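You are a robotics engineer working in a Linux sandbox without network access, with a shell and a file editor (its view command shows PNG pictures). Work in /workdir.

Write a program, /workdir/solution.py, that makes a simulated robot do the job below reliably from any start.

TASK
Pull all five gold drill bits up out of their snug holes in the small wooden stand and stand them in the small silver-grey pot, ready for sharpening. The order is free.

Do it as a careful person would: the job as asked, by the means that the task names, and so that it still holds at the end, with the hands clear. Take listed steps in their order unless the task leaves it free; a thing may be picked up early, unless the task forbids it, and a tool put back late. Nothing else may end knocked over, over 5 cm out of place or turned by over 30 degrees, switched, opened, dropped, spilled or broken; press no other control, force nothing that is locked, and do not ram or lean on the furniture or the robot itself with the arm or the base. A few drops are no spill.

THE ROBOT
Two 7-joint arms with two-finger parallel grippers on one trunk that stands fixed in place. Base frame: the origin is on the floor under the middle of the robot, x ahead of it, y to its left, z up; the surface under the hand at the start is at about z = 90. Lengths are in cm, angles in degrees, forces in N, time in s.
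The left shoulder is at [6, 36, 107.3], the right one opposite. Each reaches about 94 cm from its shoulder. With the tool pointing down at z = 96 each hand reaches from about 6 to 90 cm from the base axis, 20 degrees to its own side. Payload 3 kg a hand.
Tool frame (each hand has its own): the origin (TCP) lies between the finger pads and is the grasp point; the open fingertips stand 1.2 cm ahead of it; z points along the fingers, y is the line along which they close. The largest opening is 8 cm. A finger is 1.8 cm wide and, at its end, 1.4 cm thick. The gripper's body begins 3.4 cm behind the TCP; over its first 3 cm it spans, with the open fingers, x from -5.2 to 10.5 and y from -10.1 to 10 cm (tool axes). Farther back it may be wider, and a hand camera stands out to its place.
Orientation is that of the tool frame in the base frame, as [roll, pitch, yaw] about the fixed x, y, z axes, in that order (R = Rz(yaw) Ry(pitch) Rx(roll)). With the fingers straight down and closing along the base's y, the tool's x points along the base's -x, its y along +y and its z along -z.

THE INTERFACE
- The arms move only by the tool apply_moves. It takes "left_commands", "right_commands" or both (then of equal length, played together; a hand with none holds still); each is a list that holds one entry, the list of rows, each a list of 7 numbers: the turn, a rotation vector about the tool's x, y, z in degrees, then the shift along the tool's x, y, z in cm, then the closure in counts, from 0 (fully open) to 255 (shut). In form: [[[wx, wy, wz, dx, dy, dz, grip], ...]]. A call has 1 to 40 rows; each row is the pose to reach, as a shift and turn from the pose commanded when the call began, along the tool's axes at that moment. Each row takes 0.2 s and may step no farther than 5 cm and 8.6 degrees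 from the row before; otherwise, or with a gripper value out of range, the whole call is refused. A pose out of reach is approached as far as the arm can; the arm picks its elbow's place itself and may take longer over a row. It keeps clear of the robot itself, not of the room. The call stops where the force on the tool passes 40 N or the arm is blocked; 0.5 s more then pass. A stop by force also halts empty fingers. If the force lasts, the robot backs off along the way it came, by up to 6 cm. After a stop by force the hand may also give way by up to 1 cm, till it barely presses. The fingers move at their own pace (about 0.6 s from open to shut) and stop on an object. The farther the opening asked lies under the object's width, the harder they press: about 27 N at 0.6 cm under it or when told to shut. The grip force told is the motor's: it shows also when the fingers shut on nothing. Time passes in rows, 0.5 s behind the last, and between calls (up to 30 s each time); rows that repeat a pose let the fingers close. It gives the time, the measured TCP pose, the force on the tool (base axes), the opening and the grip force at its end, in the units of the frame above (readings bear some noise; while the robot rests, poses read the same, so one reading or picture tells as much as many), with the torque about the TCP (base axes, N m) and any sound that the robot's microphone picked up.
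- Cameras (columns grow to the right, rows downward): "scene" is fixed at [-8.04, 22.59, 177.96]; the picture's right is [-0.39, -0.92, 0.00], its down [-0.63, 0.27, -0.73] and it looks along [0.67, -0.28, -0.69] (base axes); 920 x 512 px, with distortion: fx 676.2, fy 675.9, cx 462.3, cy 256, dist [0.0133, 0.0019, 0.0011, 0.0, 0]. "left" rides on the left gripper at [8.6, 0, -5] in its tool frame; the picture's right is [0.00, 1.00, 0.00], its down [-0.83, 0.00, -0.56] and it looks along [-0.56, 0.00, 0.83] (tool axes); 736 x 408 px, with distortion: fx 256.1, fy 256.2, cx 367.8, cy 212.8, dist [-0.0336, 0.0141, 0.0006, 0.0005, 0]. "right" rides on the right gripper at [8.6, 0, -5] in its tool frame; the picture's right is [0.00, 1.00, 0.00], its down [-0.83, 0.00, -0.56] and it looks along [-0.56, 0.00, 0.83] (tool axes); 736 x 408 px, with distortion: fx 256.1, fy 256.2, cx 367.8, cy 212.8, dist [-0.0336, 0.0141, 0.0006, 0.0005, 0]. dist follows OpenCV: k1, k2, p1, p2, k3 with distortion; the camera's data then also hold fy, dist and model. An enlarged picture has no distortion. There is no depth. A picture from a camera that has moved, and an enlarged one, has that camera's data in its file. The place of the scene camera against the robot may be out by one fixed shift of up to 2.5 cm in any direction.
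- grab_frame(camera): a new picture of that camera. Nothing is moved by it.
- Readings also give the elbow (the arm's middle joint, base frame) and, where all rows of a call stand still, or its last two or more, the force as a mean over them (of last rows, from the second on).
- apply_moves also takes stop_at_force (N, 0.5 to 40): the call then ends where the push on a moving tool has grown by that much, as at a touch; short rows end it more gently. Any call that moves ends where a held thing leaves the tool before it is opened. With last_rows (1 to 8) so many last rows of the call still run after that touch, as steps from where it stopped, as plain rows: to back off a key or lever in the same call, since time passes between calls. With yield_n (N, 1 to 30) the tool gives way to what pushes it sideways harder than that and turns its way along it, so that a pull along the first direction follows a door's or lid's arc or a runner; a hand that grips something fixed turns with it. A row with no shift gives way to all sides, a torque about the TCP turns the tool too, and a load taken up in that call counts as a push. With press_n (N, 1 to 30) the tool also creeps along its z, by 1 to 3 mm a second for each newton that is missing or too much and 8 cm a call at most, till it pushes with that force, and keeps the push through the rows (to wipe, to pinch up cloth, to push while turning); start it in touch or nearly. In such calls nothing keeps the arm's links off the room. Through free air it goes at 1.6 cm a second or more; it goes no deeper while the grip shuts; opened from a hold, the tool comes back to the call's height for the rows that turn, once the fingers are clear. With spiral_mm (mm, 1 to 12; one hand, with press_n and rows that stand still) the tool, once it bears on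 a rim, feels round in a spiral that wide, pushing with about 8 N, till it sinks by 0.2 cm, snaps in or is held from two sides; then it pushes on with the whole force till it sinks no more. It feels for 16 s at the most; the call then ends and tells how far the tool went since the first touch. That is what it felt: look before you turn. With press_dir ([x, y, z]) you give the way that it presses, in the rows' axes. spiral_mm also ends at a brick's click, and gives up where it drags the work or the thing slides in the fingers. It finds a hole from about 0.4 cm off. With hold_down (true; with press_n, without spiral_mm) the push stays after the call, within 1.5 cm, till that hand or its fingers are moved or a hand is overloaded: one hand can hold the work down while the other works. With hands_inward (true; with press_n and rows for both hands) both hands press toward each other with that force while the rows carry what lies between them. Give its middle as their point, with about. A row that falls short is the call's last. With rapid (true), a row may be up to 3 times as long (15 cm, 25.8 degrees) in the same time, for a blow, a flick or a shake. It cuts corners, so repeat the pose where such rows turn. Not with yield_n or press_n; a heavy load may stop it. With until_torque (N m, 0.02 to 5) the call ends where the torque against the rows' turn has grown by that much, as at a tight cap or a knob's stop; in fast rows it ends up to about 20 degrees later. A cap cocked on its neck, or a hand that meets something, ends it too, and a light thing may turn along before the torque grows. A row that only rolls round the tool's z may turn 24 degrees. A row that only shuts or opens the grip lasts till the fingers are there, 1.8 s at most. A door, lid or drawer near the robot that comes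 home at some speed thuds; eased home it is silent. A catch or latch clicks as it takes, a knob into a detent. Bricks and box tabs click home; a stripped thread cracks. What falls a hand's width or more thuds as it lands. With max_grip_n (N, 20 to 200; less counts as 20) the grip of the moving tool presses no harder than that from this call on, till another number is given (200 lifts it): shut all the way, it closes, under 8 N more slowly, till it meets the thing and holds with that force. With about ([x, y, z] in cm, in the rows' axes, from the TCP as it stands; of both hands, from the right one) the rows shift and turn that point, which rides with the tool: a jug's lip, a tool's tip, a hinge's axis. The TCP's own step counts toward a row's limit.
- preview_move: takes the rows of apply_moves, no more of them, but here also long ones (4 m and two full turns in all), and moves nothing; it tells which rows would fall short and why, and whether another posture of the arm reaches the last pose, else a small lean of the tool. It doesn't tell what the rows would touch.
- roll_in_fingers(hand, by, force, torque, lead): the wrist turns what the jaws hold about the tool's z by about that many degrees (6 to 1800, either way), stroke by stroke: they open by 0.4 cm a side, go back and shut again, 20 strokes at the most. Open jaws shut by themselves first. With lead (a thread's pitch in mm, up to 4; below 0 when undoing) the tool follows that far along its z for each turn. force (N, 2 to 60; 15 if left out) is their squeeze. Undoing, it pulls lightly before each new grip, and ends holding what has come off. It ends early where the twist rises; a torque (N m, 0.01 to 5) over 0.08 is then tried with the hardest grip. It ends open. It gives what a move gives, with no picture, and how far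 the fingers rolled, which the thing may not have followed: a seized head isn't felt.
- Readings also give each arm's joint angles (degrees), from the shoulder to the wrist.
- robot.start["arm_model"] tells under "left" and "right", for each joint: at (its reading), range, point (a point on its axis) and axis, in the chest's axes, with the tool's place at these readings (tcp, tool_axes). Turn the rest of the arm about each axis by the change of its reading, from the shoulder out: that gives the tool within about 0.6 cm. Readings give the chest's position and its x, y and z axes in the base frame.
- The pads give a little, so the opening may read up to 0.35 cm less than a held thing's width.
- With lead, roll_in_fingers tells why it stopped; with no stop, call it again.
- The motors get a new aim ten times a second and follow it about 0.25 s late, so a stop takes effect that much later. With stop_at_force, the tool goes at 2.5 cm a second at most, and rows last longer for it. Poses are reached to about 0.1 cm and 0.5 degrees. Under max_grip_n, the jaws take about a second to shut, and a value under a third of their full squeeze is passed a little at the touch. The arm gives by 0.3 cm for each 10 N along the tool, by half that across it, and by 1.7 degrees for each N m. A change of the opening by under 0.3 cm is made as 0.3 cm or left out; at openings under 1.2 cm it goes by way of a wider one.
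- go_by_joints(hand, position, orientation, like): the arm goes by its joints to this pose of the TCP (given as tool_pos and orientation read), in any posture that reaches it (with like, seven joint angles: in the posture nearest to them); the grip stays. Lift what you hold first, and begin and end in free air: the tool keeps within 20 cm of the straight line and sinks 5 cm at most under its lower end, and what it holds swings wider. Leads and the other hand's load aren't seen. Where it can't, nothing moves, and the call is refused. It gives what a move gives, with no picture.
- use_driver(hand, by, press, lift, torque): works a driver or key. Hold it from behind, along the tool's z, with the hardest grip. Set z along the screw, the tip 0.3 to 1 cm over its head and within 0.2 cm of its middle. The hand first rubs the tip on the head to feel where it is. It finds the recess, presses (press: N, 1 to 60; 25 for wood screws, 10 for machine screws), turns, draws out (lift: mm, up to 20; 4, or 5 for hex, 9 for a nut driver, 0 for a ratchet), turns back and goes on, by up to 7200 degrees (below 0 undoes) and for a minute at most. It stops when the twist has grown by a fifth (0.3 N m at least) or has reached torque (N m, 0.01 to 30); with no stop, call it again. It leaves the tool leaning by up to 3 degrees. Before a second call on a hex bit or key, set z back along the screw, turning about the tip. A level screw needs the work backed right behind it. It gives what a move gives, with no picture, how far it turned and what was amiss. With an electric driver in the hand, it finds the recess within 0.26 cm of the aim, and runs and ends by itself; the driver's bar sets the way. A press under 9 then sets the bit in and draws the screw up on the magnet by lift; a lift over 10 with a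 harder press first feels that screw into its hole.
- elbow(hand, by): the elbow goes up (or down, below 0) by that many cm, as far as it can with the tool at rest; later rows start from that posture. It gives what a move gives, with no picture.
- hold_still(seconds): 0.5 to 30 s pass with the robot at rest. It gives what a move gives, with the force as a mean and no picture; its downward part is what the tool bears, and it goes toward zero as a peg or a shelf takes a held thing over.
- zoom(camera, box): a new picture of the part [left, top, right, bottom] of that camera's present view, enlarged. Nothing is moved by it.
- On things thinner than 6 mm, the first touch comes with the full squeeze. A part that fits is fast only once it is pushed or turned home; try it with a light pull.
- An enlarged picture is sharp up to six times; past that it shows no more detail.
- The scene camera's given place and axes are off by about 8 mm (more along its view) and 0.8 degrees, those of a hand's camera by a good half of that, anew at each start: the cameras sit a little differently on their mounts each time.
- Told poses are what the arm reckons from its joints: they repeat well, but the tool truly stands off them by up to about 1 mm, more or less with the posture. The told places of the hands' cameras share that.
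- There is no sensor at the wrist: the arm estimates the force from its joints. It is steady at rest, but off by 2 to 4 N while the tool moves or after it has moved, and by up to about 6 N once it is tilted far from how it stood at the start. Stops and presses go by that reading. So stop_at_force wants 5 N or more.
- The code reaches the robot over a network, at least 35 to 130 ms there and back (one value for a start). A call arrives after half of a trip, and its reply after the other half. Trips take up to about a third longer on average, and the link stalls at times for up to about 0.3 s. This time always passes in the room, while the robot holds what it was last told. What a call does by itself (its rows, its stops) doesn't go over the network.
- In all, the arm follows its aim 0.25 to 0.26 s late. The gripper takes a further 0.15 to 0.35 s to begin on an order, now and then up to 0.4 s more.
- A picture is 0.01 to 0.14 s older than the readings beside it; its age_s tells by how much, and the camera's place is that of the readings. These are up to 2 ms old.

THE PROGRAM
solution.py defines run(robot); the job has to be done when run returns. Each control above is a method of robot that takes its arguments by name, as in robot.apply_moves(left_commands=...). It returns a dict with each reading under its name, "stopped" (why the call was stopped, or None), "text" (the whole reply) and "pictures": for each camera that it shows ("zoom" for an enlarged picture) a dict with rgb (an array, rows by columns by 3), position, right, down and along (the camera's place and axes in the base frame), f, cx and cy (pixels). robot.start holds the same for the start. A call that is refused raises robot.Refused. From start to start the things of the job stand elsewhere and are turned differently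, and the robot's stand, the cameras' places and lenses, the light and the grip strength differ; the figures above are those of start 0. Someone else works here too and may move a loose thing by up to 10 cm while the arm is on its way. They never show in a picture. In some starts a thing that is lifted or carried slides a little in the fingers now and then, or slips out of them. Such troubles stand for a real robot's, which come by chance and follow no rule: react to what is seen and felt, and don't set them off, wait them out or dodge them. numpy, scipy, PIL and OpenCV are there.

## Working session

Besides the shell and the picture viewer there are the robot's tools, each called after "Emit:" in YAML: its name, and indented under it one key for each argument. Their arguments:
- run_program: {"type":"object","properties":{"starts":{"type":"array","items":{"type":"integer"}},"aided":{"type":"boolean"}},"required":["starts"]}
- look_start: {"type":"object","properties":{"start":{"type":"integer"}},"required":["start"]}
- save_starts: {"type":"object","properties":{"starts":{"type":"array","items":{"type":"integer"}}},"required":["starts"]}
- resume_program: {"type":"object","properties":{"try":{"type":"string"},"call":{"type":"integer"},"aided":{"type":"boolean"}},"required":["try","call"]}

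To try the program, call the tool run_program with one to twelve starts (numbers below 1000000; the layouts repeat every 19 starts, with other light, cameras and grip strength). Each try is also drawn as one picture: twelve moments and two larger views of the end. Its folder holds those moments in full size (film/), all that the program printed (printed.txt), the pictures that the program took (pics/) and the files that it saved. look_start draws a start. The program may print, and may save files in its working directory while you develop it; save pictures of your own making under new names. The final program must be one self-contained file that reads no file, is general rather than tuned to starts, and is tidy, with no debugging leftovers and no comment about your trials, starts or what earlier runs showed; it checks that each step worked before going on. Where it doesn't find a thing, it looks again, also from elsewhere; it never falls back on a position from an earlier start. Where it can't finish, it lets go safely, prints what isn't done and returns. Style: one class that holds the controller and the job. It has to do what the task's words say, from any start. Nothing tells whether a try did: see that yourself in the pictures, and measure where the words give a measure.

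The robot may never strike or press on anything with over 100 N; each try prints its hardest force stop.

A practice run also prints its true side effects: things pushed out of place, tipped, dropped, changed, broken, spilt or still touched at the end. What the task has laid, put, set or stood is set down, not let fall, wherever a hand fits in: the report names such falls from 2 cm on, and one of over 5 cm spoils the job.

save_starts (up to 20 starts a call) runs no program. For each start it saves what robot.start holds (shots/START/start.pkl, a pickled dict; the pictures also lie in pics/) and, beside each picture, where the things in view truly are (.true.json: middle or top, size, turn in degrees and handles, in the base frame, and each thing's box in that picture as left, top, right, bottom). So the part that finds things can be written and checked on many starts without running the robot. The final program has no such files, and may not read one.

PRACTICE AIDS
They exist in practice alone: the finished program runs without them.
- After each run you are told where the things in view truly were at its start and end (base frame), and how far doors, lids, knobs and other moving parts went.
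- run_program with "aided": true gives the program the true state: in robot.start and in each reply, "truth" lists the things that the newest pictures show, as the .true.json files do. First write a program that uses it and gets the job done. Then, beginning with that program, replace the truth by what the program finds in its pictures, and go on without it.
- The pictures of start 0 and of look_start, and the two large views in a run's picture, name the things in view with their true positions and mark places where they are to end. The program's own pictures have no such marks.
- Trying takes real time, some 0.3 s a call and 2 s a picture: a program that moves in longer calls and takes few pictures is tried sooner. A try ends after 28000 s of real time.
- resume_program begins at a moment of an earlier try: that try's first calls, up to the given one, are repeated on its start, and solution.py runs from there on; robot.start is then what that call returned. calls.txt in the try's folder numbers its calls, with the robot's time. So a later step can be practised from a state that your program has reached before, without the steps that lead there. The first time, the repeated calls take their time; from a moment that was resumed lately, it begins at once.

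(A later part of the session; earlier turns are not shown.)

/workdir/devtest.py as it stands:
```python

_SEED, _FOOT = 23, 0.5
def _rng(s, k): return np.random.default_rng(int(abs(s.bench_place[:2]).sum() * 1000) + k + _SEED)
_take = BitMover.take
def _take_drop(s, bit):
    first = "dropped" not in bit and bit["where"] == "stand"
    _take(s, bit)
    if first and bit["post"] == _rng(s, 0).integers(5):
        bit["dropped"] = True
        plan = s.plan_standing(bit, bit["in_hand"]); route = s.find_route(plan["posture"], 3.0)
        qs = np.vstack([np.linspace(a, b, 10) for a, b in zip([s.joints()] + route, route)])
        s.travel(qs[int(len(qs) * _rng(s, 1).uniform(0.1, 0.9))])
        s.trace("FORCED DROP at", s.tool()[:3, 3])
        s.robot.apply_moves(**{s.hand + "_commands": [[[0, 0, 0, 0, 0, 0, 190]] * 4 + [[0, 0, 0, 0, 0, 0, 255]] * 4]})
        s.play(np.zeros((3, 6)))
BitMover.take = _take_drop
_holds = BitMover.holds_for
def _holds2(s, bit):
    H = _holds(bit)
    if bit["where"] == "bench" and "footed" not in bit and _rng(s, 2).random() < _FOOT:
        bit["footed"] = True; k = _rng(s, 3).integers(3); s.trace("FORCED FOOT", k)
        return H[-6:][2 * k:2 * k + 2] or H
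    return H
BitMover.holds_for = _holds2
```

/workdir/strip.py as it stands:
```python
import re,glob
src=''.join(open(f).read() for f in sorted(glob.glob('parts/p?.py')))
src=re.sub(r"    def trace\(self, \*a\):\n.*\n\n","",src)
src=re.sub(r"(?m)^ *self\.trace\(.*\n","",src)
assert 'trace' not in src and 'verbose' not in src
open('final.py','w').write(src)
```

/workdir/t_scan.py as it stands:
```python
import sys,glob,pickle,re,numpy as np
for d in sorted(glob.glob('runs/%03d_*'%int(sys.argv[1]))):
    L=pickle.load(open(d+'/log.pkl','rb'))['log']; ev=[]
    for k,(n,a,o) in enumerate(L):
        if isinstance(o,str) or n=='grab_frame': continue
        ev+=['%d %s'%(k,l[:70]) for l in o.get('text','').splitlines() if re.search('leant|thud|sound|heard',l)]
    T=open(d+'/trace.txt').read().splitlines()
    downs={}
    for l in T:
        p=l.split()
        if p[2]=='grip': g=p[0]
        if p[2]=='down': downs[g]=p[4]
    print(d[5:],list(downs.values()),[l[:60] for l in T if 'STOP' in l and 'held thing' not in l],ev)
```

Emit:
run_program:
  starts: [408,409,410,411,412,413,414,415,416,417]
  aided: true

```text
start 408: the program ran to its end; ended at 356 s after 194 calls; force stops 0; side effects: none; picture: runs/040_start408/film.png
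truly, at the start (base frame, cm): drill bit middle [80.0, 23.0, 97.5], turned -90.0 degrees; brush pot middle [42.8, 22.3, 94.3], turned 82.0 degrees; drill bit middle [80.0, 26.0, 97.1], turned -90.0 degrees; drill bit middle [80.0, 29.0, 96.7], turned -90.0 degrees; drill bit middle [80.0, 32.0, 96.3], turned -90.0 degrees; drill bit middle [80.0, 35.0, 95.9], turned -90.0 degrees; chuck guard middle [47.4, 0.1, 127.3], turned to 0.0 degrees (shut 0.0, open 100.0); drill press chuck middle [50.0, 0.0, 125.9], turned to 0.0 degrees (shut 0.0, open 360.0); sisal buffing wheel middle [50.0, 39.0, 106.0], turned to 0.0 degrees (shut 0.0, open 360.0); drill press switch middle [42.4, 0.0, 144.2], turned to -0.0 degrees (shut 0.0, open 50.0); door knob middle [33.0, 40.0, 92.4], turned -90.0 degrees; drill press speed dial middle [55.0, 7.5, 143.0], turned to 0.0 degrees (shut 0.0, open 120.0); buffing machine switch middle [41.4, 60.0, 95.2], turned to -0.0 degrees (shut 0.0, open 50.0); plain steel plate middle [35.0, 28.0, 90.5], turned -94.0 degrees; drilled steel plate middle [34.0, -23.0, 90.5], turned -93.0 degrees; tapper slider middle [47.0, -43.0, 115.6], slid to 0.04 (shut 0.0, open 4.1)
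truly, at the end (base frame, cm): drill bit middle [43.3, 20.8, 97.1], turned -63.0 degrees; brush pot middle [42.8, 22.3, 94.3], turned 82.0 degrees; drill bit middle [41.5, 22.1, 96.7], turned -134.0 degrees; drill bit middle [43.9, 23.3, 96.3], turned -56.0 degrees; drill bit middle [44.3, 21.5, 95.9], turned -79.0 degrees; drill bit middle [41.8, 23.9, 95.5], turned 161.0 degrees; drill press speed dial middle [55.0, 7.5, 143.0], turned to 0.0 degrees (shut 0.0, open 120.0); drill press chuck middle [50.0, 0.0, 125.9], turned to 0.0 degrees (shut 0.0, open 360.0); drill press quill middle [50.0, 0.0, 136.0], slid to -0.0 (shut -0.1, open 6.2); chuck guard middle [47.4, 0.1, 127.3], turned to 0.0 degrees (shut 0.0, open 100.0); sisal buffing wheel middle [50.0, 39.0, 106.0], turned to 0.0 degrees (shut 0.0, open 360.0); tapper slider middle [47.0, -43.0, 115.6], slid to 0.04 (shut 0.0, open 4.1); tapper spindle middle [48.0, -43.0, 115.1], slid to 0.0 (shut 0.0, open 1.2); tapper crank middle [48.0, -47.5, 120.0], turned to 0.0 degrees (shut 0.0, open 360.0); tape roll middle [86.1, 43.4, 154.2], turned -89.0 degrees
truly, parts that move: chuck guard turns from 0 (shut) to 100 (open) degrees: 0 at the start, 0 to 0 on the way, 0 at the end; drill press chuck turns from 0 (shut) to 360 (open) degrees: 0 at the start, 0 to 0 on the way, 0 at the end; sisal buffing wheel turns from 0 (shut) to 360 (open) degrees: 0 at the start, 0 to 0 on the way, 0 at the end; drill press switch turns from 0 (shut) to 50 (open) degrees: -0 at the start, -0 to -0 on the way, -0 at the end; drill press speed dial turns from 0 (shut) to 120 (open) degrees: 0 at the start, 0 to 0 on the way, 0 at the end; buffing machine switch turns from 0 (shut) to 50 (open) degrees: -0 at the start,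 -0 to -0 on the way, -0 at the end; tapper slider slides from 0 (shut) to 41 (open) mm: 0.4 at the start, 0.4 to 0.4 on the way, 0.4 at the end; tapper crank turns from 0 (shut) to 360 (open) degrees: 0 at the start, 0 to 0 on the way, 0 at the end
Trouble: a bit slipped out of the fingers
Trouble: a bit had to be set down for a better grip
Done: all five bits stand in the pot.
t=356 cpu=59 calls=195

start 409: the program ran to its end; ended at 551 s after 337 calls; force stops 0; side effects: bit on the floor; bit was dropped, not set down; picture: runs/040_start409/film.png
truly, at the start (base frame, cm): drill bit middle [75.6, 65.8, 97.5], turned -45.0 degrees; brush pot middle [52.2, 25.7, 94.3], turned 132.0 degrees; drill bit middle [73.5, 67.9, 97.1], turned -45.0 degrees; drill bit middle [71.4, 70.0, 96.7], turned -45.0 degrees; drill bit middle [69.3, 72.2, 96.3], turned -45.0 degrees; drill bit middle [67.1, 74.3, 95.9], turned -45.0 degrees; sisal buffing wheel middle [43.1, 55.9, 106.0], turned to 0.0 degrees (shut 0.0, open 360.0); chuck guard middle [68.8, 26.5, 127.3], turned to 0.0 degrees (shut 0.0, open 100.0); drill press chuck middle [70.7, 28.3, 125.9], turned to 0.0 degrees (shut 0.0, open 360.0); door knob middle [30.4, 44.6, 92.4], turned -45.0 degrees; buffing machine switch middle [22.2, 64.6, 95.2], turned to -0.0 degrees (shut 0.0, open 50.0); plain steel plate middle [40.3, 37.5, 90.5], turned -48.0 degrees; drilled steel plate middle [75.7, 0.7, 90.5], turned -48.0 degrees
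truly, at the end (base frame, cm): drill bit middle [53.3, 26.7, 97.1], turned -70.0 degrees; brush pot middle [52.2, 25.7, 94.3], turned 132.0 degrees; drill bit middle [46.0, 30.1, 0.4], turned -48.0 degrees; drill bit middle [50.9, 25.9, 96.1], turned 45.0 degrees; drill bit middle [51.8, 26.9, 95.7], turned -119.0 degrees; drill bit middle [52.9, 25.4, 95.2], turned -123.0 degrees; chuck guard middle [68.8, 26.5, 127.3], turned to 0.0 degrees (shut 0.0, open 100.0); drill press chuck middle [70.7, 28.3, 125.9], turned to 0.0 degrees (shut 0.0, open 360.0); sisal buffing wheel middle [43.1, 55.9, 106.0], turned to 0.0 degrees (shut 0.0, open 360.0); plain steel plate middle [40.3, 37.5, 90.5], turned -48.0 degrees; door knob middle [30.4, 44.6, 92.4], turned -45.0 degrees; drilled steel plate middle [75.7, 0.7, 90.5], turned -48.0 degrees
truly, parts that move: sisal buffing wheel turns from 0 (shut) to 360 (open) degrees: 0 at the start, 0 to 0 on the way, 0 at the end; chuck guard turns from 0 (shut) to 100 (open) degrees: 0 at the start, 0 to 0 on the way, 0 at the end; drill press chuck turns from 0 (shut) to 360 (open) degrees: 0 at the start, 0 to 0 on the way, 0 at the end; buffing machine switch turns from 0 (shut) to 50 (open) degrees: -0 at the start, -0 to -0 on the way, -0 at the end; drill press quill slides from -1 (shut) to 62 (open) mm: -0 at the start, -0 to -0 on the way, -0 at the end; cotton buffing wheel turns from 0 (shut) to 360 (open) degrees: 0 at the start, 0 to 0 on the way, 0 at the end; wire wheel turns from 0 (shut) to 360 (open) degrees: 0 at the start, 0 to 0 on the way, 0 at the end
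Trouble: a bit slipped out of the fingers
Trouble: a dropped bit is not to be seen
Trouble: a dropped bit is not to be seen
Trouble: a dropped bit is not to be seen
Not done: the 9 mm bit was not found again.
t=551 cpu=130 calls=338

start 410: the program ran to its end; ended at 383 s after 239 calls; force stops 0; side effects: none; picture: runs/040_start410/film.png
truly, at the start (base frame, cm): drill bit middle [75.0, 18.0, 97.5], turned -90.0 degrees; brush pot middle [27.8, 13.5, 94.3], turned -89.0 degrees; drill bit middle [75.0, 21.0, 97.1], turned -90.0 degrees; drill bit middle [75.0, 24.0, 96.7], turned -90.0 degrees; drill bit middle [75.0, 27.0, 96.3], turned -90.0 degrees; drill bit middle [75.0, 30.0, 95.9], turned -90.0 degrees; sisal buffing wheel middle [45.0, 34.0, 106.0], turned to 0.0 degrees (shut 0.0, open 360.0); spray can middle [83.0, -37.0, 100.0], turned -90.0 degrees; oil bottle middle [75.0, -27.0, 98.5], turned -90.0 degrees; buffing machine switch middle [36.4, 55.0, 95.2], turned to -0.0 degrees (shut 0.0, open 50.0); cotton buffing wheel middle [45.0, 76.0, 106.0], turned to 0.0 degrees (shut 0.0, open 360.0); plain steel plate middle [30.0, 23.0, 90.5], turned -93.0 degrees; drill press chuck middle [45.0, -5.0, 125.9], turned to 0.0 degrees (shut 0.0, open 360.0); compound box middle [70.0, 57.0, 92.0], turned -82.0 degrees; chuck guard middle [42.4, -4.9, 127.3], turned to 0.0 degrees (shut 0.0, open 100.0); aluminum strip middle [67.8, -70.6, 90.1], turned -10.0 degrees
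truly, at the end (base frame, cm): drill bit middle [29.4, 14.4, 97.0], turned -141.0 degrees; brush pot middle [27.9, 13.6, 94.3], turned -89.0 degrees; drill bit middle [26.3, 13.4, 96.7], turned -51.0 degrees; drill bit middle [27.5, 12.1, 96.3], turned -164.0 degrees; drill bit middle [29.3, 12.7, 95.9], turned -71.0 degrees; drill bit middle [27.2, 14.7, 95.4], turned -15.0 degrees; spray can middle [83.0, -37.0, 100.0], turned -90.0 degrees; oil bottle middle [75.0, -27.0, 98.5], turned -90.0 degrees; drill press speed dial middle [50.0, 2.5, 143.0], turned to 0.0 degrees (shut 0.0, open 120.0); sisal buffing wheel middle [45.0, 34.0, 106.0], turned to 0.0 degrees (shut 0.0, open 360.0); chuck guard middle [42.4, -4.9, 127.3], turned to 0.0 degrees (shut 0.0, open 100.0); drill press chuck middle [45.0, -5.0, 125.9], turned to 0.0 degrees (shut 0.0, open 360.0); plain steel plate middle [30.0, 23.0, 90.5], turned -93.0 degrees; door knob middle [28.0, 35.0, 92.4], turned -90.0 degrees; aluminum strip middle [67.8, -70.6, 90.1], turned -10.0 degrees
truly, parts that move: sisal buffing wheel turns from 0 (shut) to 360 (open) degrees: 0 at the start, 0 to 0 on the way, 0 at the end; buffing machine switch turns from 0 (shut) to 50 (open) degrees: -0 at the start, -0 to -0 on the way, -0 at the end; cotton buffing wheel turns from 0 (shut) to 360 (open) degrees: 0 at the start, 0 to 0 on the way, 0 at the end; drill press chuck turns from 0 (shut) to 360 (open) degrees: 0 at the start, 0 to 0 on the way, 0 at the end; chuck guard turns from 0 (shut) to 100 (open) degrees: 0 at the start, 0 to 0 on the way, 0 at the end; drill press speed dial turns from 0 (shut) to 120 (open) degrees: 0 at the start, 0 to 0 on the way, 0 at the end; drill press quill slides from -1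 (shut) to 62 (open) mm: -0 at the start, -0 to -0 on the way, -0 at the end; tapper slider slides from 0 (shut) to 41 (open) mm: 0.4 at the start, 0.4 to 0.4 on the way, 0.4 at the end
Trouble: a bit slipped out of the fingers
Trouble: the hand found no room to take a bit to the pot
Done: all five bits stand in the pot.
t=383 cpu=65 calls=240

start 411: the program ran to its end; ended at 621 s after 316 calls; force stops 0; side effects: none; picture: runs/040_start411/film.png
truly, at the start (base frame, cm): drill bit middle [-2.0, -105.0, 97.5], turned 180.0 degrees; brush pot middle [21.6, -80.5, 94.3], turned -165.0 degrees; drill bit middle [1.0, -105.0, 97.1], turned 180.0 degrees; drill bit middle [4.0, -105.0, 96.7], turned 180.0 degrees; drill bit middle [7.0, -105.0, 96.3], turned 180.0 degrees; drill bit middle [10.0, -105.0, 95.9], turned 180.0 degrees; sisal buffing wheel middle [14.0, -75.0, 106.0], turned to 0.0 degrees (shut 0.0, open 360.0); drill press speed dial middle [-17.6, -80.0, 143.0], turned to 0.0 degrees (shut 0.0, open 120.0); drill press chuck middle [-25.0, -75.0, 125.9], turned to 0.0 degrees (shut 0.0, open 360.0); chuck guard middle [-25.0, -72.4, 127.3], turned to 0.0 degrees (shut 0.0, open 100.0); drill press switch middle [-25.0, -67.4, 144.2], turned to -0.0 degrees (shut 0.0, open 50.0); door knob middle [15.0, -58.0, 92.4], turned 180.0 degrees; plain steel plate middle [3.0, -60.0, 90.5], turned 176.0 degrees; tape roll middle [18.4, -111.1, 154.2], turned -179.0 degrees
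truly, at the end (base frame, cm): drill bit middle [22.7, -82.1, 97.1], turned 109.0 degrees; brush pot middle [21.6, -80.5, 94.3], turned -165.0 degrees; drill bit middle [20.0, -80.6, 96.8], turned 100.0 degrees; drill bit middle [20.6, -81.2, 96.0], turned 102.0 degrees; drill bit middle [20.7, -79.0, 95.9], turned -110.0 degrees; drill bit middle [22.5, -80.0, 95.2], turned 89.0 degrees; sisal buffing wheel middle [14.0, -75.0, 106.0], turned to -0.0 degrees (shut 0.0, open 360.0); tape roll middle [18.4, -111.1, 154.2], turned -179.0 degrees; drill press speed dial middle [-17.6, -80.0, 143.0], turned to 0.0 degrees (shut 0.0, open 120.0); buffing machine switch middle [35.0, -66.4, 95.2], turned to -0.0 degrees (shut 0.0, open 50.0); tape roll middle [32.5, -111.0, 154.2], turned 180.0 degrees; compound box middle [37.0, -100.0, 92.0], turned -172.0 degrees; door knob middle [15.0, -58.0, 92.4], turned 180.0 degrees; chuck guard middle [-25.0, -72.4, 127.3], turned to 0.0 degrees (shut 0.0, open 100.0)
truly, parts that move: sisal buffing wheel turns from 0 (shut) to 360 (open) degrees: 0 at the start, 0 to 0 on the way, -0 at the end; drill press speed dial turns from 0 (shut) to 120 (open) degrees: 0 at the start, 0 to 0 on the way, 0 at the end; drill press chuck turns from 0 (shut) to 360 (open) degrees: 0 at the start, 0 to 0 on the way, 0 at the end; chuck guard turns from 0 (shut) to 100 (open) degrees: 0 at the start, 0 to 0 on the way, 0 at the end; drill press switch turns from 0 (shut) to 50 (open) degrees: -0 at the start, -0 to -0 on the way, -0 at the end; buffing machine switch turns from 0 (shut) to 50 (open) degrees: -0 at the start, -0 to -0 on the way, -0 at the end; cotton buffing wheel turns from 0 (shut) to 360 (open) degrees: 0 at the start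, 0 to 0 on the way, 0 at the end; drill press quill slides from -1 (shut) to 62 (open) mm: -0 at the start, -0 to -0 on the way, -0 at the end
Trouble: a bit slipped out of the fingers
Trouble: a bit had to be set down for a better grip
Trouble: a bit slipped out of the fingers
Trouble: the hand found no room to take a bit to the pot
Trouble: the hand found no room to take a bit to the pot
Trouble: a bit slipped out of the fingers
Trouble: a bit had to be set down for a better grip
Done: all five bits stand in the pot.
t=621 cpu=167 calls=317

start 412: the program ran to its end; ended at 500 s after 244 calls; force stops 0; side effects: none; picture: runs/040_start412/film.png
truly, at the start (base frame, cm): drill bit middle [75.6, 58.7, 97.5], turned -45.0 degrees; brush pot middle [42.3, 43.8, 94.3], turned -82.0 degrees; drill bit middle [73.5, 60.8, 97.1], turned -45.0 degrees; drill bit middle [71.4, 63.0, 96.7], turned -45.0 degrees; drill bit middle [69.3, 65.1, 96.3], turned -45.0 degrees; drill bit middle [67.1, 67.2, 95.9], turned -45.0 degrees; sisal buffing wheel middle [43.1, 48.8, 106.0], turned to 0.0 degrees (shut 0.0, open 360.0); chuck guard middle [68.8, 19.4, 127.3], turned to 0.0 degrees (shut 0.0, open 100.0); drill press chuck middle [70.7, 21.2, 125.9], turned to 0.0 degrees (shut 0.0, open 360.0); door knob middle [30.4, 37.5, 92.4], turned -45.0 degrees; plain steel plate middle [40.3, 30.4, 90.5], turned -48.0 degrees
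truly, at the end (base frame, cm): drill bit middle [42.2, 42.1, 96.9], turned 149.0 degrees; brush pot middle [42.3, 43.8, 94.3], turned -82.0 degrees; drill bit middle [42.8, 42.8, 96.3], turned 150.0 degrees; drill bit middle [43.6, 44.1, 96.0], turned 108.0 degrees; drill bit middle [43.4, 45.1, 95.8], turned 62.0 degrees; drill bit middle [43.9, 43.3, 95.4], turned 134.0 degrees; sisal buffing wheel middle [43.1, 48.8, 106.0], turned to 0.0 degrees (shut 0.0, open 360.0); chuck guard middle [68.8, 19.4, 127.3], turned to 0.0 degrees (shut 0.0, open 100.0); drill press chuck middle [70.7, 21.2, 125.9], turned to 0.0 degrees (shut 0.0, open 360.0); drill press quill middle [70.7, 21.2, 136.0], slid to -0.0 (shut -0.1, open 6.2); plain steel plate middle [40.3, 30.4, 90.5], turned -48.0 degrees; door knob middle [30.4, 37.5, 92.4], turned -45.0 degrees; buffing machine switch middle [22.2, 57.5, 95.2], turned to -0.0 degrees (shut 0.0, open 50.0)
truly, parts that move: sisal buffing wheel turns from 0 (shut) to 360 (open) degrees: 0 at the start, 0 to 0 on the way, 0 at the end; chuck guard turns from 0 (shut) to 100 (open) degrees: 0 at the start, 0 to 0 on the way, 0 at the end; drill press chuck turns from 0 (shut) to 360 (open) degrees: 0 at the start, 0 to 0 on the way, 0 at the end; buffing machine switch turns from 0 (shut) to 50 (open) degrees: -0 at the start, -0 to -0 on the way, -0 at the end; drill press quill slides from -1 (shut) to 62 (open) mm: -0 at the start, -0 to -0 on the way, -0 at the end
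Trouble: a bit slipped out of the fingers
Trouble: a bit slipped out of the fingers
Trouble: a bit slipped out of the fingers
Done: all five bits stand in the pot.
t=500 cpu=145 calls=245

start 413: the program ran to its end; ended at 446 s after 240 calls; force stops 0; side effects: none; picture: runs/040_start413/film.png
truly, at the start (base frame, cm): drill bit middle [75.0, -22.0, 97.5], turned -90.0 degrees; brush pot middle [50.8, 1.6, 94.3], turned -51.0 degrees; drill bit middle [75.0, -19.0, 97.1], turned -90.0 degrees; drill bit middle [75.0, -16.0, 96.7], turned -90.0 degrees; drill bit middle [75.0, -13.0, 96.3], turned -90.0 degrees; drill bit middle [75.0, -10.0, 95.9], turned -90.0 degrees; chuck guard middle [42.4, -44.9, 127.3], turned to 0.0 degrees (shut 0.0, open 100.0); drill press chuck middle [45.0, -45.0, 125.9], turned to 0.0 degrees (shut 0.0, open 360.0); drill press quill middle [45.0, -45.0, 136.0], slid to -0.0 (shut -0.1, open 6.2); sisal buffing wheel middle [45.0, -6.0, 106.0], turned to 0.0 degrees (shut 0.0, open 360.0); buffing machine switch middle [36.4, 15.0, 95.2], turned to -0.0 degrees (shut 0.0, open 50.0); cotton buffing wheel middle [45.0, 36.0, 106.0], turned to 0.0 degrees (shut 0.0, open 360.0); door knob middle [28.0, -5.0, 92.4], turned -90.0 degrees; compound box middle [70.0, 17.0, 92.0], turned -82.0 degrees; plain steel plate middle [30.0, -17.0, 90.5], turned -94.0 degrees; tape roll middle [81.0, 12.6, 154.2], turned -90.0 degrees
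truly, at the end (base frame, cm): drill bit middle [51.5, 3.0, 96.8], turned -51.0 degrees; brush pot middle [50.8, 1.6, 94.3], turned -51.0 degrees; drill bit middle [50.6, 0.1, 96.7], turned 132.0 degrees; drill bit middle [52.2, 2.3, 96.2], turned 2.0 degrees; drill bit middle [51.8, 0.7, 95.9], turned -35.0 degrees; drill bit middle [51.9, 1.5, 95.3], turned 11.0 degrees; sisal buffing wheel middle [45.0, -6.0, 106.0], turned to 0.0 degrees (shut 0.0, open 360.0); cotton buffing wheel middle [45.0, 36.0, 106.0], turned to 0.0 degrees (shut 0.0, open 360.0); wire wheel middle [45.0, 58.0, 106.0], turned to 0.0 degrees (shut 0.0, open 360.0); buffing machine switch middle [36.4, 15.0, 95.2], turned to -0.0 degrees (shut 0.0, open 50.0); compound box middle [70.0, 17.0, 92.0], turned -82.0 degrees; tape roll middle [81.0, 12.6, 154.2], turned -90.0 degrees; tape roll middle [81.1, -1.6, 154.2], turned -89.0 degrees; clamp box middle [81.0, 27.6, 157.0], turned -90.0 degrees; door knob middle [28.0, -5.0, 92.4], turned -90.0 degrees; shop rag middle [73.0, 45.0, 90.3], its own corners [[65.4, 50.4, 90.1], [65.4, 49.8, 90.3], [65.8, 49.9, 90.4], [66.1, 50.3, 90.6]], 27% lying open
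truly, parts that move: chuck guard turns from 0 (shut) to 100 (open) degrees: 0 at the start, 0 to 0 on the way, 0 at the end; drill press chuck turns from 0 (shut) to 360 (open) degrees: 0 at the start, 0 to 0 on the way, 0 at the end; drill press quill slides from -1 (shut) to 62 (open) mm: -0 at the start, -0 to -0 on the way, -0 at the end; sisal buffing wheel turns from 0 (shut) to 360 (open) degrees: 0 at the start, 0 to 0 on the way, 0 at the end; buffing machine switch turns from 0 (shut) to 50 (open) degrees: -0 at the start, -0 to -0 on the way, -0 at the end; cotton buffing wheel turns from 0 (shut) to 360 (open) degrees: 0 at the start, 0 to 0 on the way, 0 at the end; wire wheel turns from 0 (shut) to 360 (open) degrees: 0 at the start, 0 to 0 on the way, 0 at the end
Trouble: a bit slipped out of the fingers
Trouble: a bit had to be set down for a better grip
Done: all five bits stand in the pot.
t=446 cpu=122 calls=241

start 414: the program ran to its end; ended at 584 s after 299 calls; force stops 0; side effects: none; picture: runs/040_start414/film.png
truly, at the start (base frame, cm): drill bit middle [54.4, 79.9, 97.5], turned -45.0 degrees; brush pot middle [17.5, 69.4, 94.3], turned 105.0 degrees; drill bit middle [52.3, 82.0, 97.1], turned -45.0 degrees; drill bit middle [50.2, 84.1, 96.7], turned -45.0 degrees; drill bit middle [48.1, 86.3, 96.3], turned -45.0 degrees; drill bit middle [46.0, 88.4, 95.9], turned -45.0 degrees; chuck guard middle [47.6, 40.6, 127.3], turned to 0.0 degrees (shut 0.0, open 100.0); drill press chuck middle [49.5, 42.4, 125.9], turned to 0.0 degrees (shut 0.0, open 360.0); tapper slider middle [77.8, 9.9, 115.6], slid to 0.04 (shut 0.0, open 4.1); drilled steel plate middle [54.4, 14.8, 90.5], turned -48.0 degrees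; tapper crank middle [81.7, 7.4, 120.0], turned to 0.0 degrees (shut 0.0, open 360.0); sisal buffing wheel middle [21.9, 70.0, 106.0], turned to 0.0 degrees (shut 0.0, open 360.0); plain steel plate middle [19.1, 51.6, 90.5], turned -48.0 degrees; door knob middle [9.2, 58.7, 92.4], turned -45.0 degrees
truly, at the end (base frame, cm): drill bit middle [16.2, 71.0, 97.1], turned -57.0 degrees; brush pot middle [17.5, 69.4, 94.3], turned 105.0 degrees; drill bit middle [16.6, 69.2, 96.4], turned -43.0 degrees; drill bit middle [16.4, 70.0, 96.0], turned -22.0 degrees; drill bit middle [16.5, 68.2, 95.8], turned 135.0 degrees; drill bit middle [17.0, 67.9, 95.4], turned -178.0 degrees; sisal buffing wheel middle [21.9, 70.0, 106.0], turned to 0.0 degrees (shut 0.0, open 360.0); tapper slider middle [77.8, 9.9, 115.6], slid to 0.04 (shut 0.0, open 4.1); tapper spindle middle [78.5, 10.6, 115.1], slid to 0.0 (shut 0.0, open 1.2); drilled steel plate middle [54.4, 14.8, 90.5], turned -48.0 degrees; tapper crank middle [81.7, 7.4, 120.0], turned to 0.0 degrees (shut 0.0, open 360.0); buffing machine switch middle [1.0, 78.7, 95.2], turned to -0.0 degrees (shut 0.0, open 50.0); chuck guard middle [47.6, 40.6, 127.3], turned to 0.0 degrees (shut 0.0, open 100.0); drill press chuck middle [49.5, 42.4, 125.9], turned to 0.0 degrees (shut 0.0, open 360.0); door knob middle [9.2, 58.7, 92.4], turned -45.0 degrees; compound box middle [23.3, 103.9, 92.0], turned -37.0 degrees
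truly, parts that move: chuck guard turns from 0 (shut) to 100 (open) degrees: 0 at the start, 0 to 0 on the way, 0 at the end; drill press chuck turns from 0 (shut) to 360 (open) degrees: 0 at the start, 0 to 0 on the way, 0 at the end; tapper slider slides from 0 (shut) to 41 (open) mm: 0.4 at the start, 0.4 to 0.4 on the way, 0.4 at the end; tapper crank turns from 0 (shut) to 360 (open) degrees: 0 at the start, 0 to 0 on the way, 0 at the end; sisal buffing wheel turns from 0 (shut) to 360 (open) degrees: 0 at the start, 0 to 0 on the way, 0 at the end; buffing machine switch turns from 0 (shut) to 50 (open) degrees: -0 at the start, -0 to -0 on the way, -0 at the end; cotton buffing wheel turns from 0 (shut) to 360 (open) degrees: 0 at the start, 0 to 0 on the way, 0 at the end; tapper spindle slides from 0 (shut) to 12 (open) mm: 0 at the start, 0 to 0 on the way, 0 at the end
Trouble: a bit slipped out of the fingers
Trouble: the hand found no room to take a bit to the pot
Trouble: the hand found no room to take a bit to the pot
Trouble: a bit had to be set down for a better grip
Trouble: a bit had to be set down for a better grip
Done: all five bits stand in the pot.
t=584 cpu=121 calls=300

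start 415: the program ran to its end; ended at 457 s after 268 calls; force stops 0; side effects: none; picture: runs/040_start415/film.png
truly, at the start (base frame, cm): drill bit middle [75.0, 8.0, 97.5], turned -90.0 degrees; brush pot middle [43.9, 3.1, 94.3], turned -145.0 degrees; drill bit middle [75.0, 11.0, 97.1], turned -90.0 degrees; drill bit middle [75.0, 14.0, 96.7], turned -90.0 degrees; drill bit middle [75.0, 17.0, 96.3], turned -90.0 degrees; drill bit middle [75.0, 20.0, 95.9], turned -90.0 degrees; chuck guard middle [42.4, -14.9, 127.3], turned to 0.0 degrees (shut 0.0, open 100.0); drill press chuck middle [45.0, -15.0, 125.9], turned to 0.0 degrees (shut 0.0, open 360.0); sisal buffing wheel middle [45.0, 24.0, 106.0], turned to 0.0 degrees (shut 0.0, open 360.0); drill press quill middle [45.0, -15.0, 136.0], slid to -0.0 (shut -0.1, open 6.2); buffing machine switch middle [36.4, 45.0, 95.2], turned to -0.0 degrees (shut 0.0, open 50.0); door knob middle [28.0, 25.0, 92.4], turned -90.0 degrees; plain steel plate middle [30.0, 13.0, 90.5], turned -93.0 degrees; cotton buffing wheel middle [45.0, 66.0, 106.0], turned to 0.0 degrees (shut 0.0, open 360.0); compound box middle [70.0, 47.0, 92.0], turned -82.0 degrees
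truly, at the end (base frame, cm): drill bit middle [42.0, 1.4, 97.1], turned -135.0 degrees; brush pot middle [43.1, 2.4, 94.3], turned -141.0 degrees; drill bit middle [42.8, 2.8, 96.7], turned -168.0 degrees; drill bit middle [44.4, 2.5, 96.0], turned -81.0 degrees; drill bit middle [41.7, 2.6, 95.9], turned -104.0 degrees; drill bit middle [44.5, 3.9, 95.5], turned -105.0 degrees; sisal buffing wheel middle [45.0, 24.0, 106.0], turned to 0.0 degrees (shut 0.0, open 360.0); tapper crank middle [43.0, -62.5, 120.0], turned to 0.0 degrees (shut 0.0, open 360.0); drill press chuck middle [45.0, -15.0, 125.9], turned to 0.0 degrees (shut 0.0, open 360.0); tapper slider middle [42.0, -58.0, 115.6], slid to 0.04 (shut 0.0, open 4.1); chuck guard middle [42.4, -14.9, 127.3], turned to 0.0 degrees (shut 0.0, open 100.0); tapper spindle middle [43.0, -58.0, 115.1], slid to 0.0 (shut 0.0, open 1.2); drill press quill middle [45.0, -15.0, 136.0], slid to -0.0 (shut -0.1, open 6.2); plain steel plate middle [30.0, 13.0, 90.5], turned -93.0 degrees; fluid bottle middle [78.3, 16.7, 161.0], turned -93.0 degrees; tape roll middle [81.1, 28.5, 154.2], turned -89.0 degrees
truly, parts that move: chuck guard turns from 0 (shut) to 100 (open) degrees: 0 at the start, 0 to 0 on the way, 0 at the end; drill press chuck turns from 0 (shut) to 360 (open) degrees: 0 at the start, 0 to 0 on the way, 0 at the end; sisal buffing wheel turns from 0 (shut) to 360 (open) degrees: 0 at the start, 0 to 0 on the way, 0 at the end; drill press quill slides from -1 (shut) to 62 (open) mm: -0 at the start, -0 to -0 on the way, -0 at the end; buffing machine switch turns from 0 (shut) to 50 (open) degrees: -0 at the start, -0 to -0 on the way, -0 at the end; cotton buffing wheel turns from 0 (shut) to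 360 (open) degrees: 0 at the start, 0 to 0 on the way, 0 at the end; tapper crank turns from 0 (shut) to 360 (open) degrees: 0 at the start, 0 to 0 on the way, 0 at the end; tapper slider slides from 0 (shut) to 41 (open) mm: 0.4 at the start, 0.4 to 0.4 on the way, 0.4 at the end
Trouble: a bit slipped out of the fingers
Trouble: the hand found no room to take a bit to the pot
Done: all five bits stand in the pot.
t=457 cpu=91 calls=269

start 416: the program ran to its end; ended at 429 s after 236 calls; force stops 0; side effects: none; picture: runs/040_start416/film.png
truly, at the start (base frame, cm): drill bit middle [58.7, -82.7, 97.5], turned -135.0 degrees; brush pot middle [42.1, -72.3, 94.3], turned -119.0 degrees; drill bit middle [60.8, -80.6, 97.1], turned -135.0 degrees; drill bit middle [62.9, -78.5, 96.7], turned -135.0 degrees; drill bit middle [65.1, -76.4, 96.3], turned -135.0 degrees; drill bit middle [67.2, -74.2, 95.9], turned -135.0 degrees; sisal buffing wheel middle [48.8, -50.2, 106.0], turned to 0.0 degrees (shut 0.0, open 360.0); door knob middle [37.5, -37.5, 92.4], turned -135.0 degrees; plain steel plate middle [30.4, -47.4, 90.5], turned -138.0 degrees; chuck guard middle [19.4, -75.9, 127.3], turned to 0.0 degrees (shut 0.0, open 100.0); drill press chuck middle [21.2, -77.8, 125.9], turned to 0.0 degrees (shut 0.0, open 360.0); drill press quill middle [21.2, -77.8, 136.0], slid to -0.0 (shut -0.1, open 6.2); buffing machine switch middle [57.5, -29.3, 95.2], turned to -0.0 degrees (shut 0.0, open 50.0); cotton buffing wheel middle [78.5, -20.5, 106.0], turned to 0.0 degrees (shut 0.0, open 360.0); hex bar middle [73.5, -2.8, 90.9], turned -137.0 degrees
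truly, at the end (base frame, cm): drill bit middle [42.0, -73.8, 96.9], turned -68.0 degrees; brush pot middle [42.1, -72.3, 94.3], turned -119.0 degrees; drill bit middle [43.6, -72.1, 96.5], turned -142.0 degrees; drill bit middle [40.8, -72.7, 96.0], turned 161.0 degrees; drill bit middle [41.1, -71.7, 95.6], turned -115.0 degrees; drill bit middle [42.1, -71.4, 95.2], turned -125.0 degrees; sisal buffing wheel middle [48.8, -50.2, 106.0], turned to 0.0 degrees (shut 0.0, open 360.0); drill press chuck middle [21.2, -77.8, 125.9], turned to 0.0 degrees (shut 0.0, open 360.0); chuck guard middle [19.4, -75.9, 127.3], turned to 0.0 degrees (shut 0.0, open 100.0); cotton buffing wheel middle [78.5, -20.5, 106.0], turned to 0.0 degrees (shut 0.0, open 360.0); buffing machine switch middle [57.5, -29.3, 95.2], turned to -0.0 degrees (shut 0.0, open 50.0); hex bar middle [73.5, -2.8, 90.9], turned -137.0 degrees
truly, parts that move: sisal buffing wheel turns from 0 (shut) to 360 (open) degrees: 0 at the start, 0 to 0 on the way, 0 at the end; chuck guard turns from 0 (shut) to 100 (open) degrees: 0 at the start, 0 to 0 on the way, 0 at the end; drill press chuck turns from 0 (shut) to 360 (open) degrees: 0 at the start, 0 to 0 on the way, 0 at the end; drill press quill slides from -1 (shut) to 62 (open) mm: -0 at the start, -0 to -0 on the way, -0 at the end; buffing machine switch turns from 0 (shut) to 50 (open) degrees: -0 at the start, -0 to -0 on the way, -0 at the end; cotton buffing wheel turns from 0 (shut) to 360 (open) degrees: 0 at the start, 0 to 0 on the way, 0 at the end
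Trouble: a bit slipped out of the fingers
Trouble: a bit slipped out of the fingers
Trouble: the hand found no room to take a bit to the pot
Trouble: a bit had to be set down for a better grip
Done: all five bits stand in the pot.
t=429 cpu=79 calls=237

start 417: the program ran to its end; ended at 328 s after 181 calls; force stops 0; side effects: none; picture: runs/040_start417/film.png
truly, at the start (base frame, cm): drill bit middle [80.0, 23.0, 97.5], turned -90.0 degrees; brush pot middle [60.1, 40.9, 94.3], turned 95.0 degrees; drill bit middle [80.0, 26.0, 97.1], turned -90.0 degrees; drill bit middle [80.0, 29.0, 96.7], turned -90.0 degrees; drill bit middle [80.0, 32.0, 96.3], turned -90.0 degrees; drill bit middle [80.0, 35.0, 95.9], turned -90.0 degrees; chuck guard middle [47.4, 0.1, 127.3], turned to 0.0 degrees (shut 0.0, open 100.0); drill press chuck middle [50.0, 0.0, 125.9], turned to 0.0 degrees (shut 0.0, open 360.0); drill press quill middle [50.0, 0.0, 136.0], slid to -0.0 (shut -0.1, open 6.2); sisal buffing wheel middle [50.0, 39.0, 106.0], turned to 0.0 degrees (shut 0.0, open 360.0); door knob middle [33.0, 40.0, 92.4], turned -90.0 degrees; buffing machine switch middle [41.4, 60.0, 95.2], turned to -0.0 degrees (shut 0.0, open 50.0); plain steel plate middle [35.0, 28.0, 90.5], turned -94.0 degrees; drilled steel plate middle [34.0, -23.0, 90.5], turned -93.0 degrees; tapper slider middle [47.0, -43.0, 115.6], slid to 0.04 (shut 0.0, open 4.1); cotton buffing wheel middle [50.0, 81.0, 106.0], turned to 0.0 degrees (shut 0.0, open 360.0)
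truly, at the end (base frame, cm): drill bit middle [59.4, 39.5, 96.9], turned -173.0 degrees; brush pot middle [60.1, 40.9, 94.3], turned 96.0 degrees; drill bit middle [59.6, 42.2, 96.4], turned 177.0 degrees; drill bit middle [60.8, 40.0, 95.9], turned 23.0 degrees; drill bit middle [61.3, 41.0, 95.6], turned -124.0 degrees; drill bit middle [59.0, 41.3, 95.2], turned -134.0 degrees; sisal buffing wheel middle [50.0, 39.0, 106.0], turned to 0.0 degrees (shut 0.0, open 360.0); chuck guard middle [47.4, 0.1, 127.3], turned to 0.0 degrees (shut 0.0, open 100.0); drill press quill middle [50.0, 0.0, 136.0], slid to -0.0 (shut -0.1, open 6.2); drill press chuck middle [50.0, 0.0, 125.9], turned to 0.0 degrees (shut 0.0, open 360.0); compound box middle [75.0, 62.0, 92.0], turned -82.0 degrees; tapper slider middle [47.0, -43.0, 115.6], slid to 0.04 (shut 0.0, open 4.1); tape roll middle [86.1, 43.4, 154.2], turned -89.0 degrees; tapper crank middle [48.0, -47.5, 120.0], turned to 0.0 degrees (shut 0.0, open 360.0)
truly, parts that move: chuck guard turns from 0 (shut) to 100 (open) degrees: 0 at the start, 0 to 0 on the way, 0 at the end; drill press chuck turns from 0 (shut) to 360 (open) degrees: 0 at the start, 0 to 0 on the way, 0 at the end; drill press quill slides from -1 (shut) to 62 (open) mm: -0 at the start, -0 to -0 on the way, -0 at the end; sisal buffing wheel turns from 0 (shut) to 360 (open) degrees: 0 at the start, 0 to 0 on the way, 0 at the end; buffing machine switch turns from 0 (shut) to 50 (open) degrees: -0 at the start, -0 to -0 on the way, -0 at the end; tapper slider slides from 0 (shut) to 41 (open) mm: 0.4 at the start, 0.4 to 0.4 on the way, 0.4 at the end; cotton buffing wheel turns from 0 (shut) to 360 (open) degrees: 0 at the start, 0 to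 0 on the way, 0 at the end; tapper crank turns from 0 (shut) to 360 (open) degrees: 0 at the start, 0 to 0 on the way, 0 at the end
Trouble: a bit slipped out of the fingers
Done: all five bits stand in the pot.
t=328 cpu=78 calls=182
```

```bash
cd /workdir && python t_scan.py 40 2>&1 | tail -60
```

```text
040_start408 ['0.48', '0.04', '0.0', '0.02', '0.75'] [] ['29 heard: thud']
040_start409 ['0.08', '0.12', '0.04', '0.0'] [] ['121 heard: thud, thud, thud, thud']
040_start410 ['1.14', '-0.04', '0.01', '0.02', '0.16'] [] ['32 heard: thud']
040_start411 ['0.05', '0.17', '3.97', '-0.02', '0.12'] [] ['48 heard: thud', '122 heard: thud, thud']
040_start412 ['0.08', '-0.02', '0.09', '0.12', '0.05'] [] ['105 heard: thud']
040_start413 ['1.22', '1.53', '1.16', '0.07', '1.54'] [] []
040_start414 ['3.36', '3.89', '2.41', '2.89', '3.2'] ['122 STOP apply_moves stopped in row 3 (left hand): it sank a'] ['31 heard: thud']
040_start415 ['0.01', '0.02', '0.14', '1.59', '0.61', '1.57'] [] ['98 heard: thud']
040_start416 ['0.11', '0.04', '0.41', '0.04', '0.91'] [] ['122 heard: thud']
040_start417 ['3.23', '0.12', '0.14', '0.1', '0.06'] [] []
```

```bash
cd /workdir && cat build.sh && wc -l parts/*.py && ls
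```

```text
cd /workdir
if [ "$1" = final ]; then python strip.py && cp final.py solution.py; else cat parts/p?.py devtail.py > solution.py; fi
if [ "$1" = test ]; then cat devtest.py >> solution.py; fi
python -m py_compile solution.py
  163 parts/p0.py
  207 parts/p1.py
  474 parts/p2.py
  245 parts/p3.py
  634 parts/p4.py
 1723 total
__pycache__
armmodel.py
build.sh
cams.py
det.py
devtail.py
devtest.py
e1.py
e2.py
e3.py
e4.py
e5.py
e6.py
e7.py
e8.py
ed.py
final.py
first.pkl
first3.pkl
handviews.pkl
lib.py
mk_heldset.py
mk_potset.py
mk_rimcrops.py
mk_rimset.py
moved.py
ov1.py
ov2.py
ov3.py
overlay.py
parts
parts_old1
parts_old2
parts_old3
parts_old4
parts_old5
parts_old6
phys0.pkl
pics
plan_dev.py
potfit.py
pv.py
rep.py
rimcrops.pkl
rimset.pkl
runs
shots
sm.py
solution.py
standfit.py
start0
strip.py
summ.py
summ2.py
survey0.pkl
survey1.pkl
t_box.py
t_box2.py
t_box3.py
t_box4.py
t_calls.py
t_count.py
t_count2.py
t_drop.py
t_elb.py
t_endz.py
t_first.py
t_first2.py
t_first3.py
t_first4.py
t_first5.py
t_flat.py
t_foot.py
t_foot2.py
t_foot3.py
t_h211.py
t_held.py
t_heldset.py
t_heldset2.py
t_heldset3.py
t_lastpics.py
t_lean.py
t_leant.py
t_leant2.py
t_leant3.py
t_like.py
t_like2.py
t_like3.py
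t_loose.py
t_loose2.py
t_loose3.py
t_low.py
t_mounts.py
t_near.py
t_park.py
t_pick.py
t_plan.py
t_pot.py
t_potset.py
t_potshow.py
t_push.py
t_push2.py
t_ref.py
t_ref2.py
t_ref3.py
t_ref4.py
t_ref5.py
t_refit.py
t_rim.py
t_rim2.py
t_rim3.py
t_rod.py
t_route.py
t_scan.py
t_slip.py
t_slips.py
t_spot.py
t_st.py
t_stand.py
t_stop.py
t_stop2.py
t_stray.py
tr.py
tri.py
```

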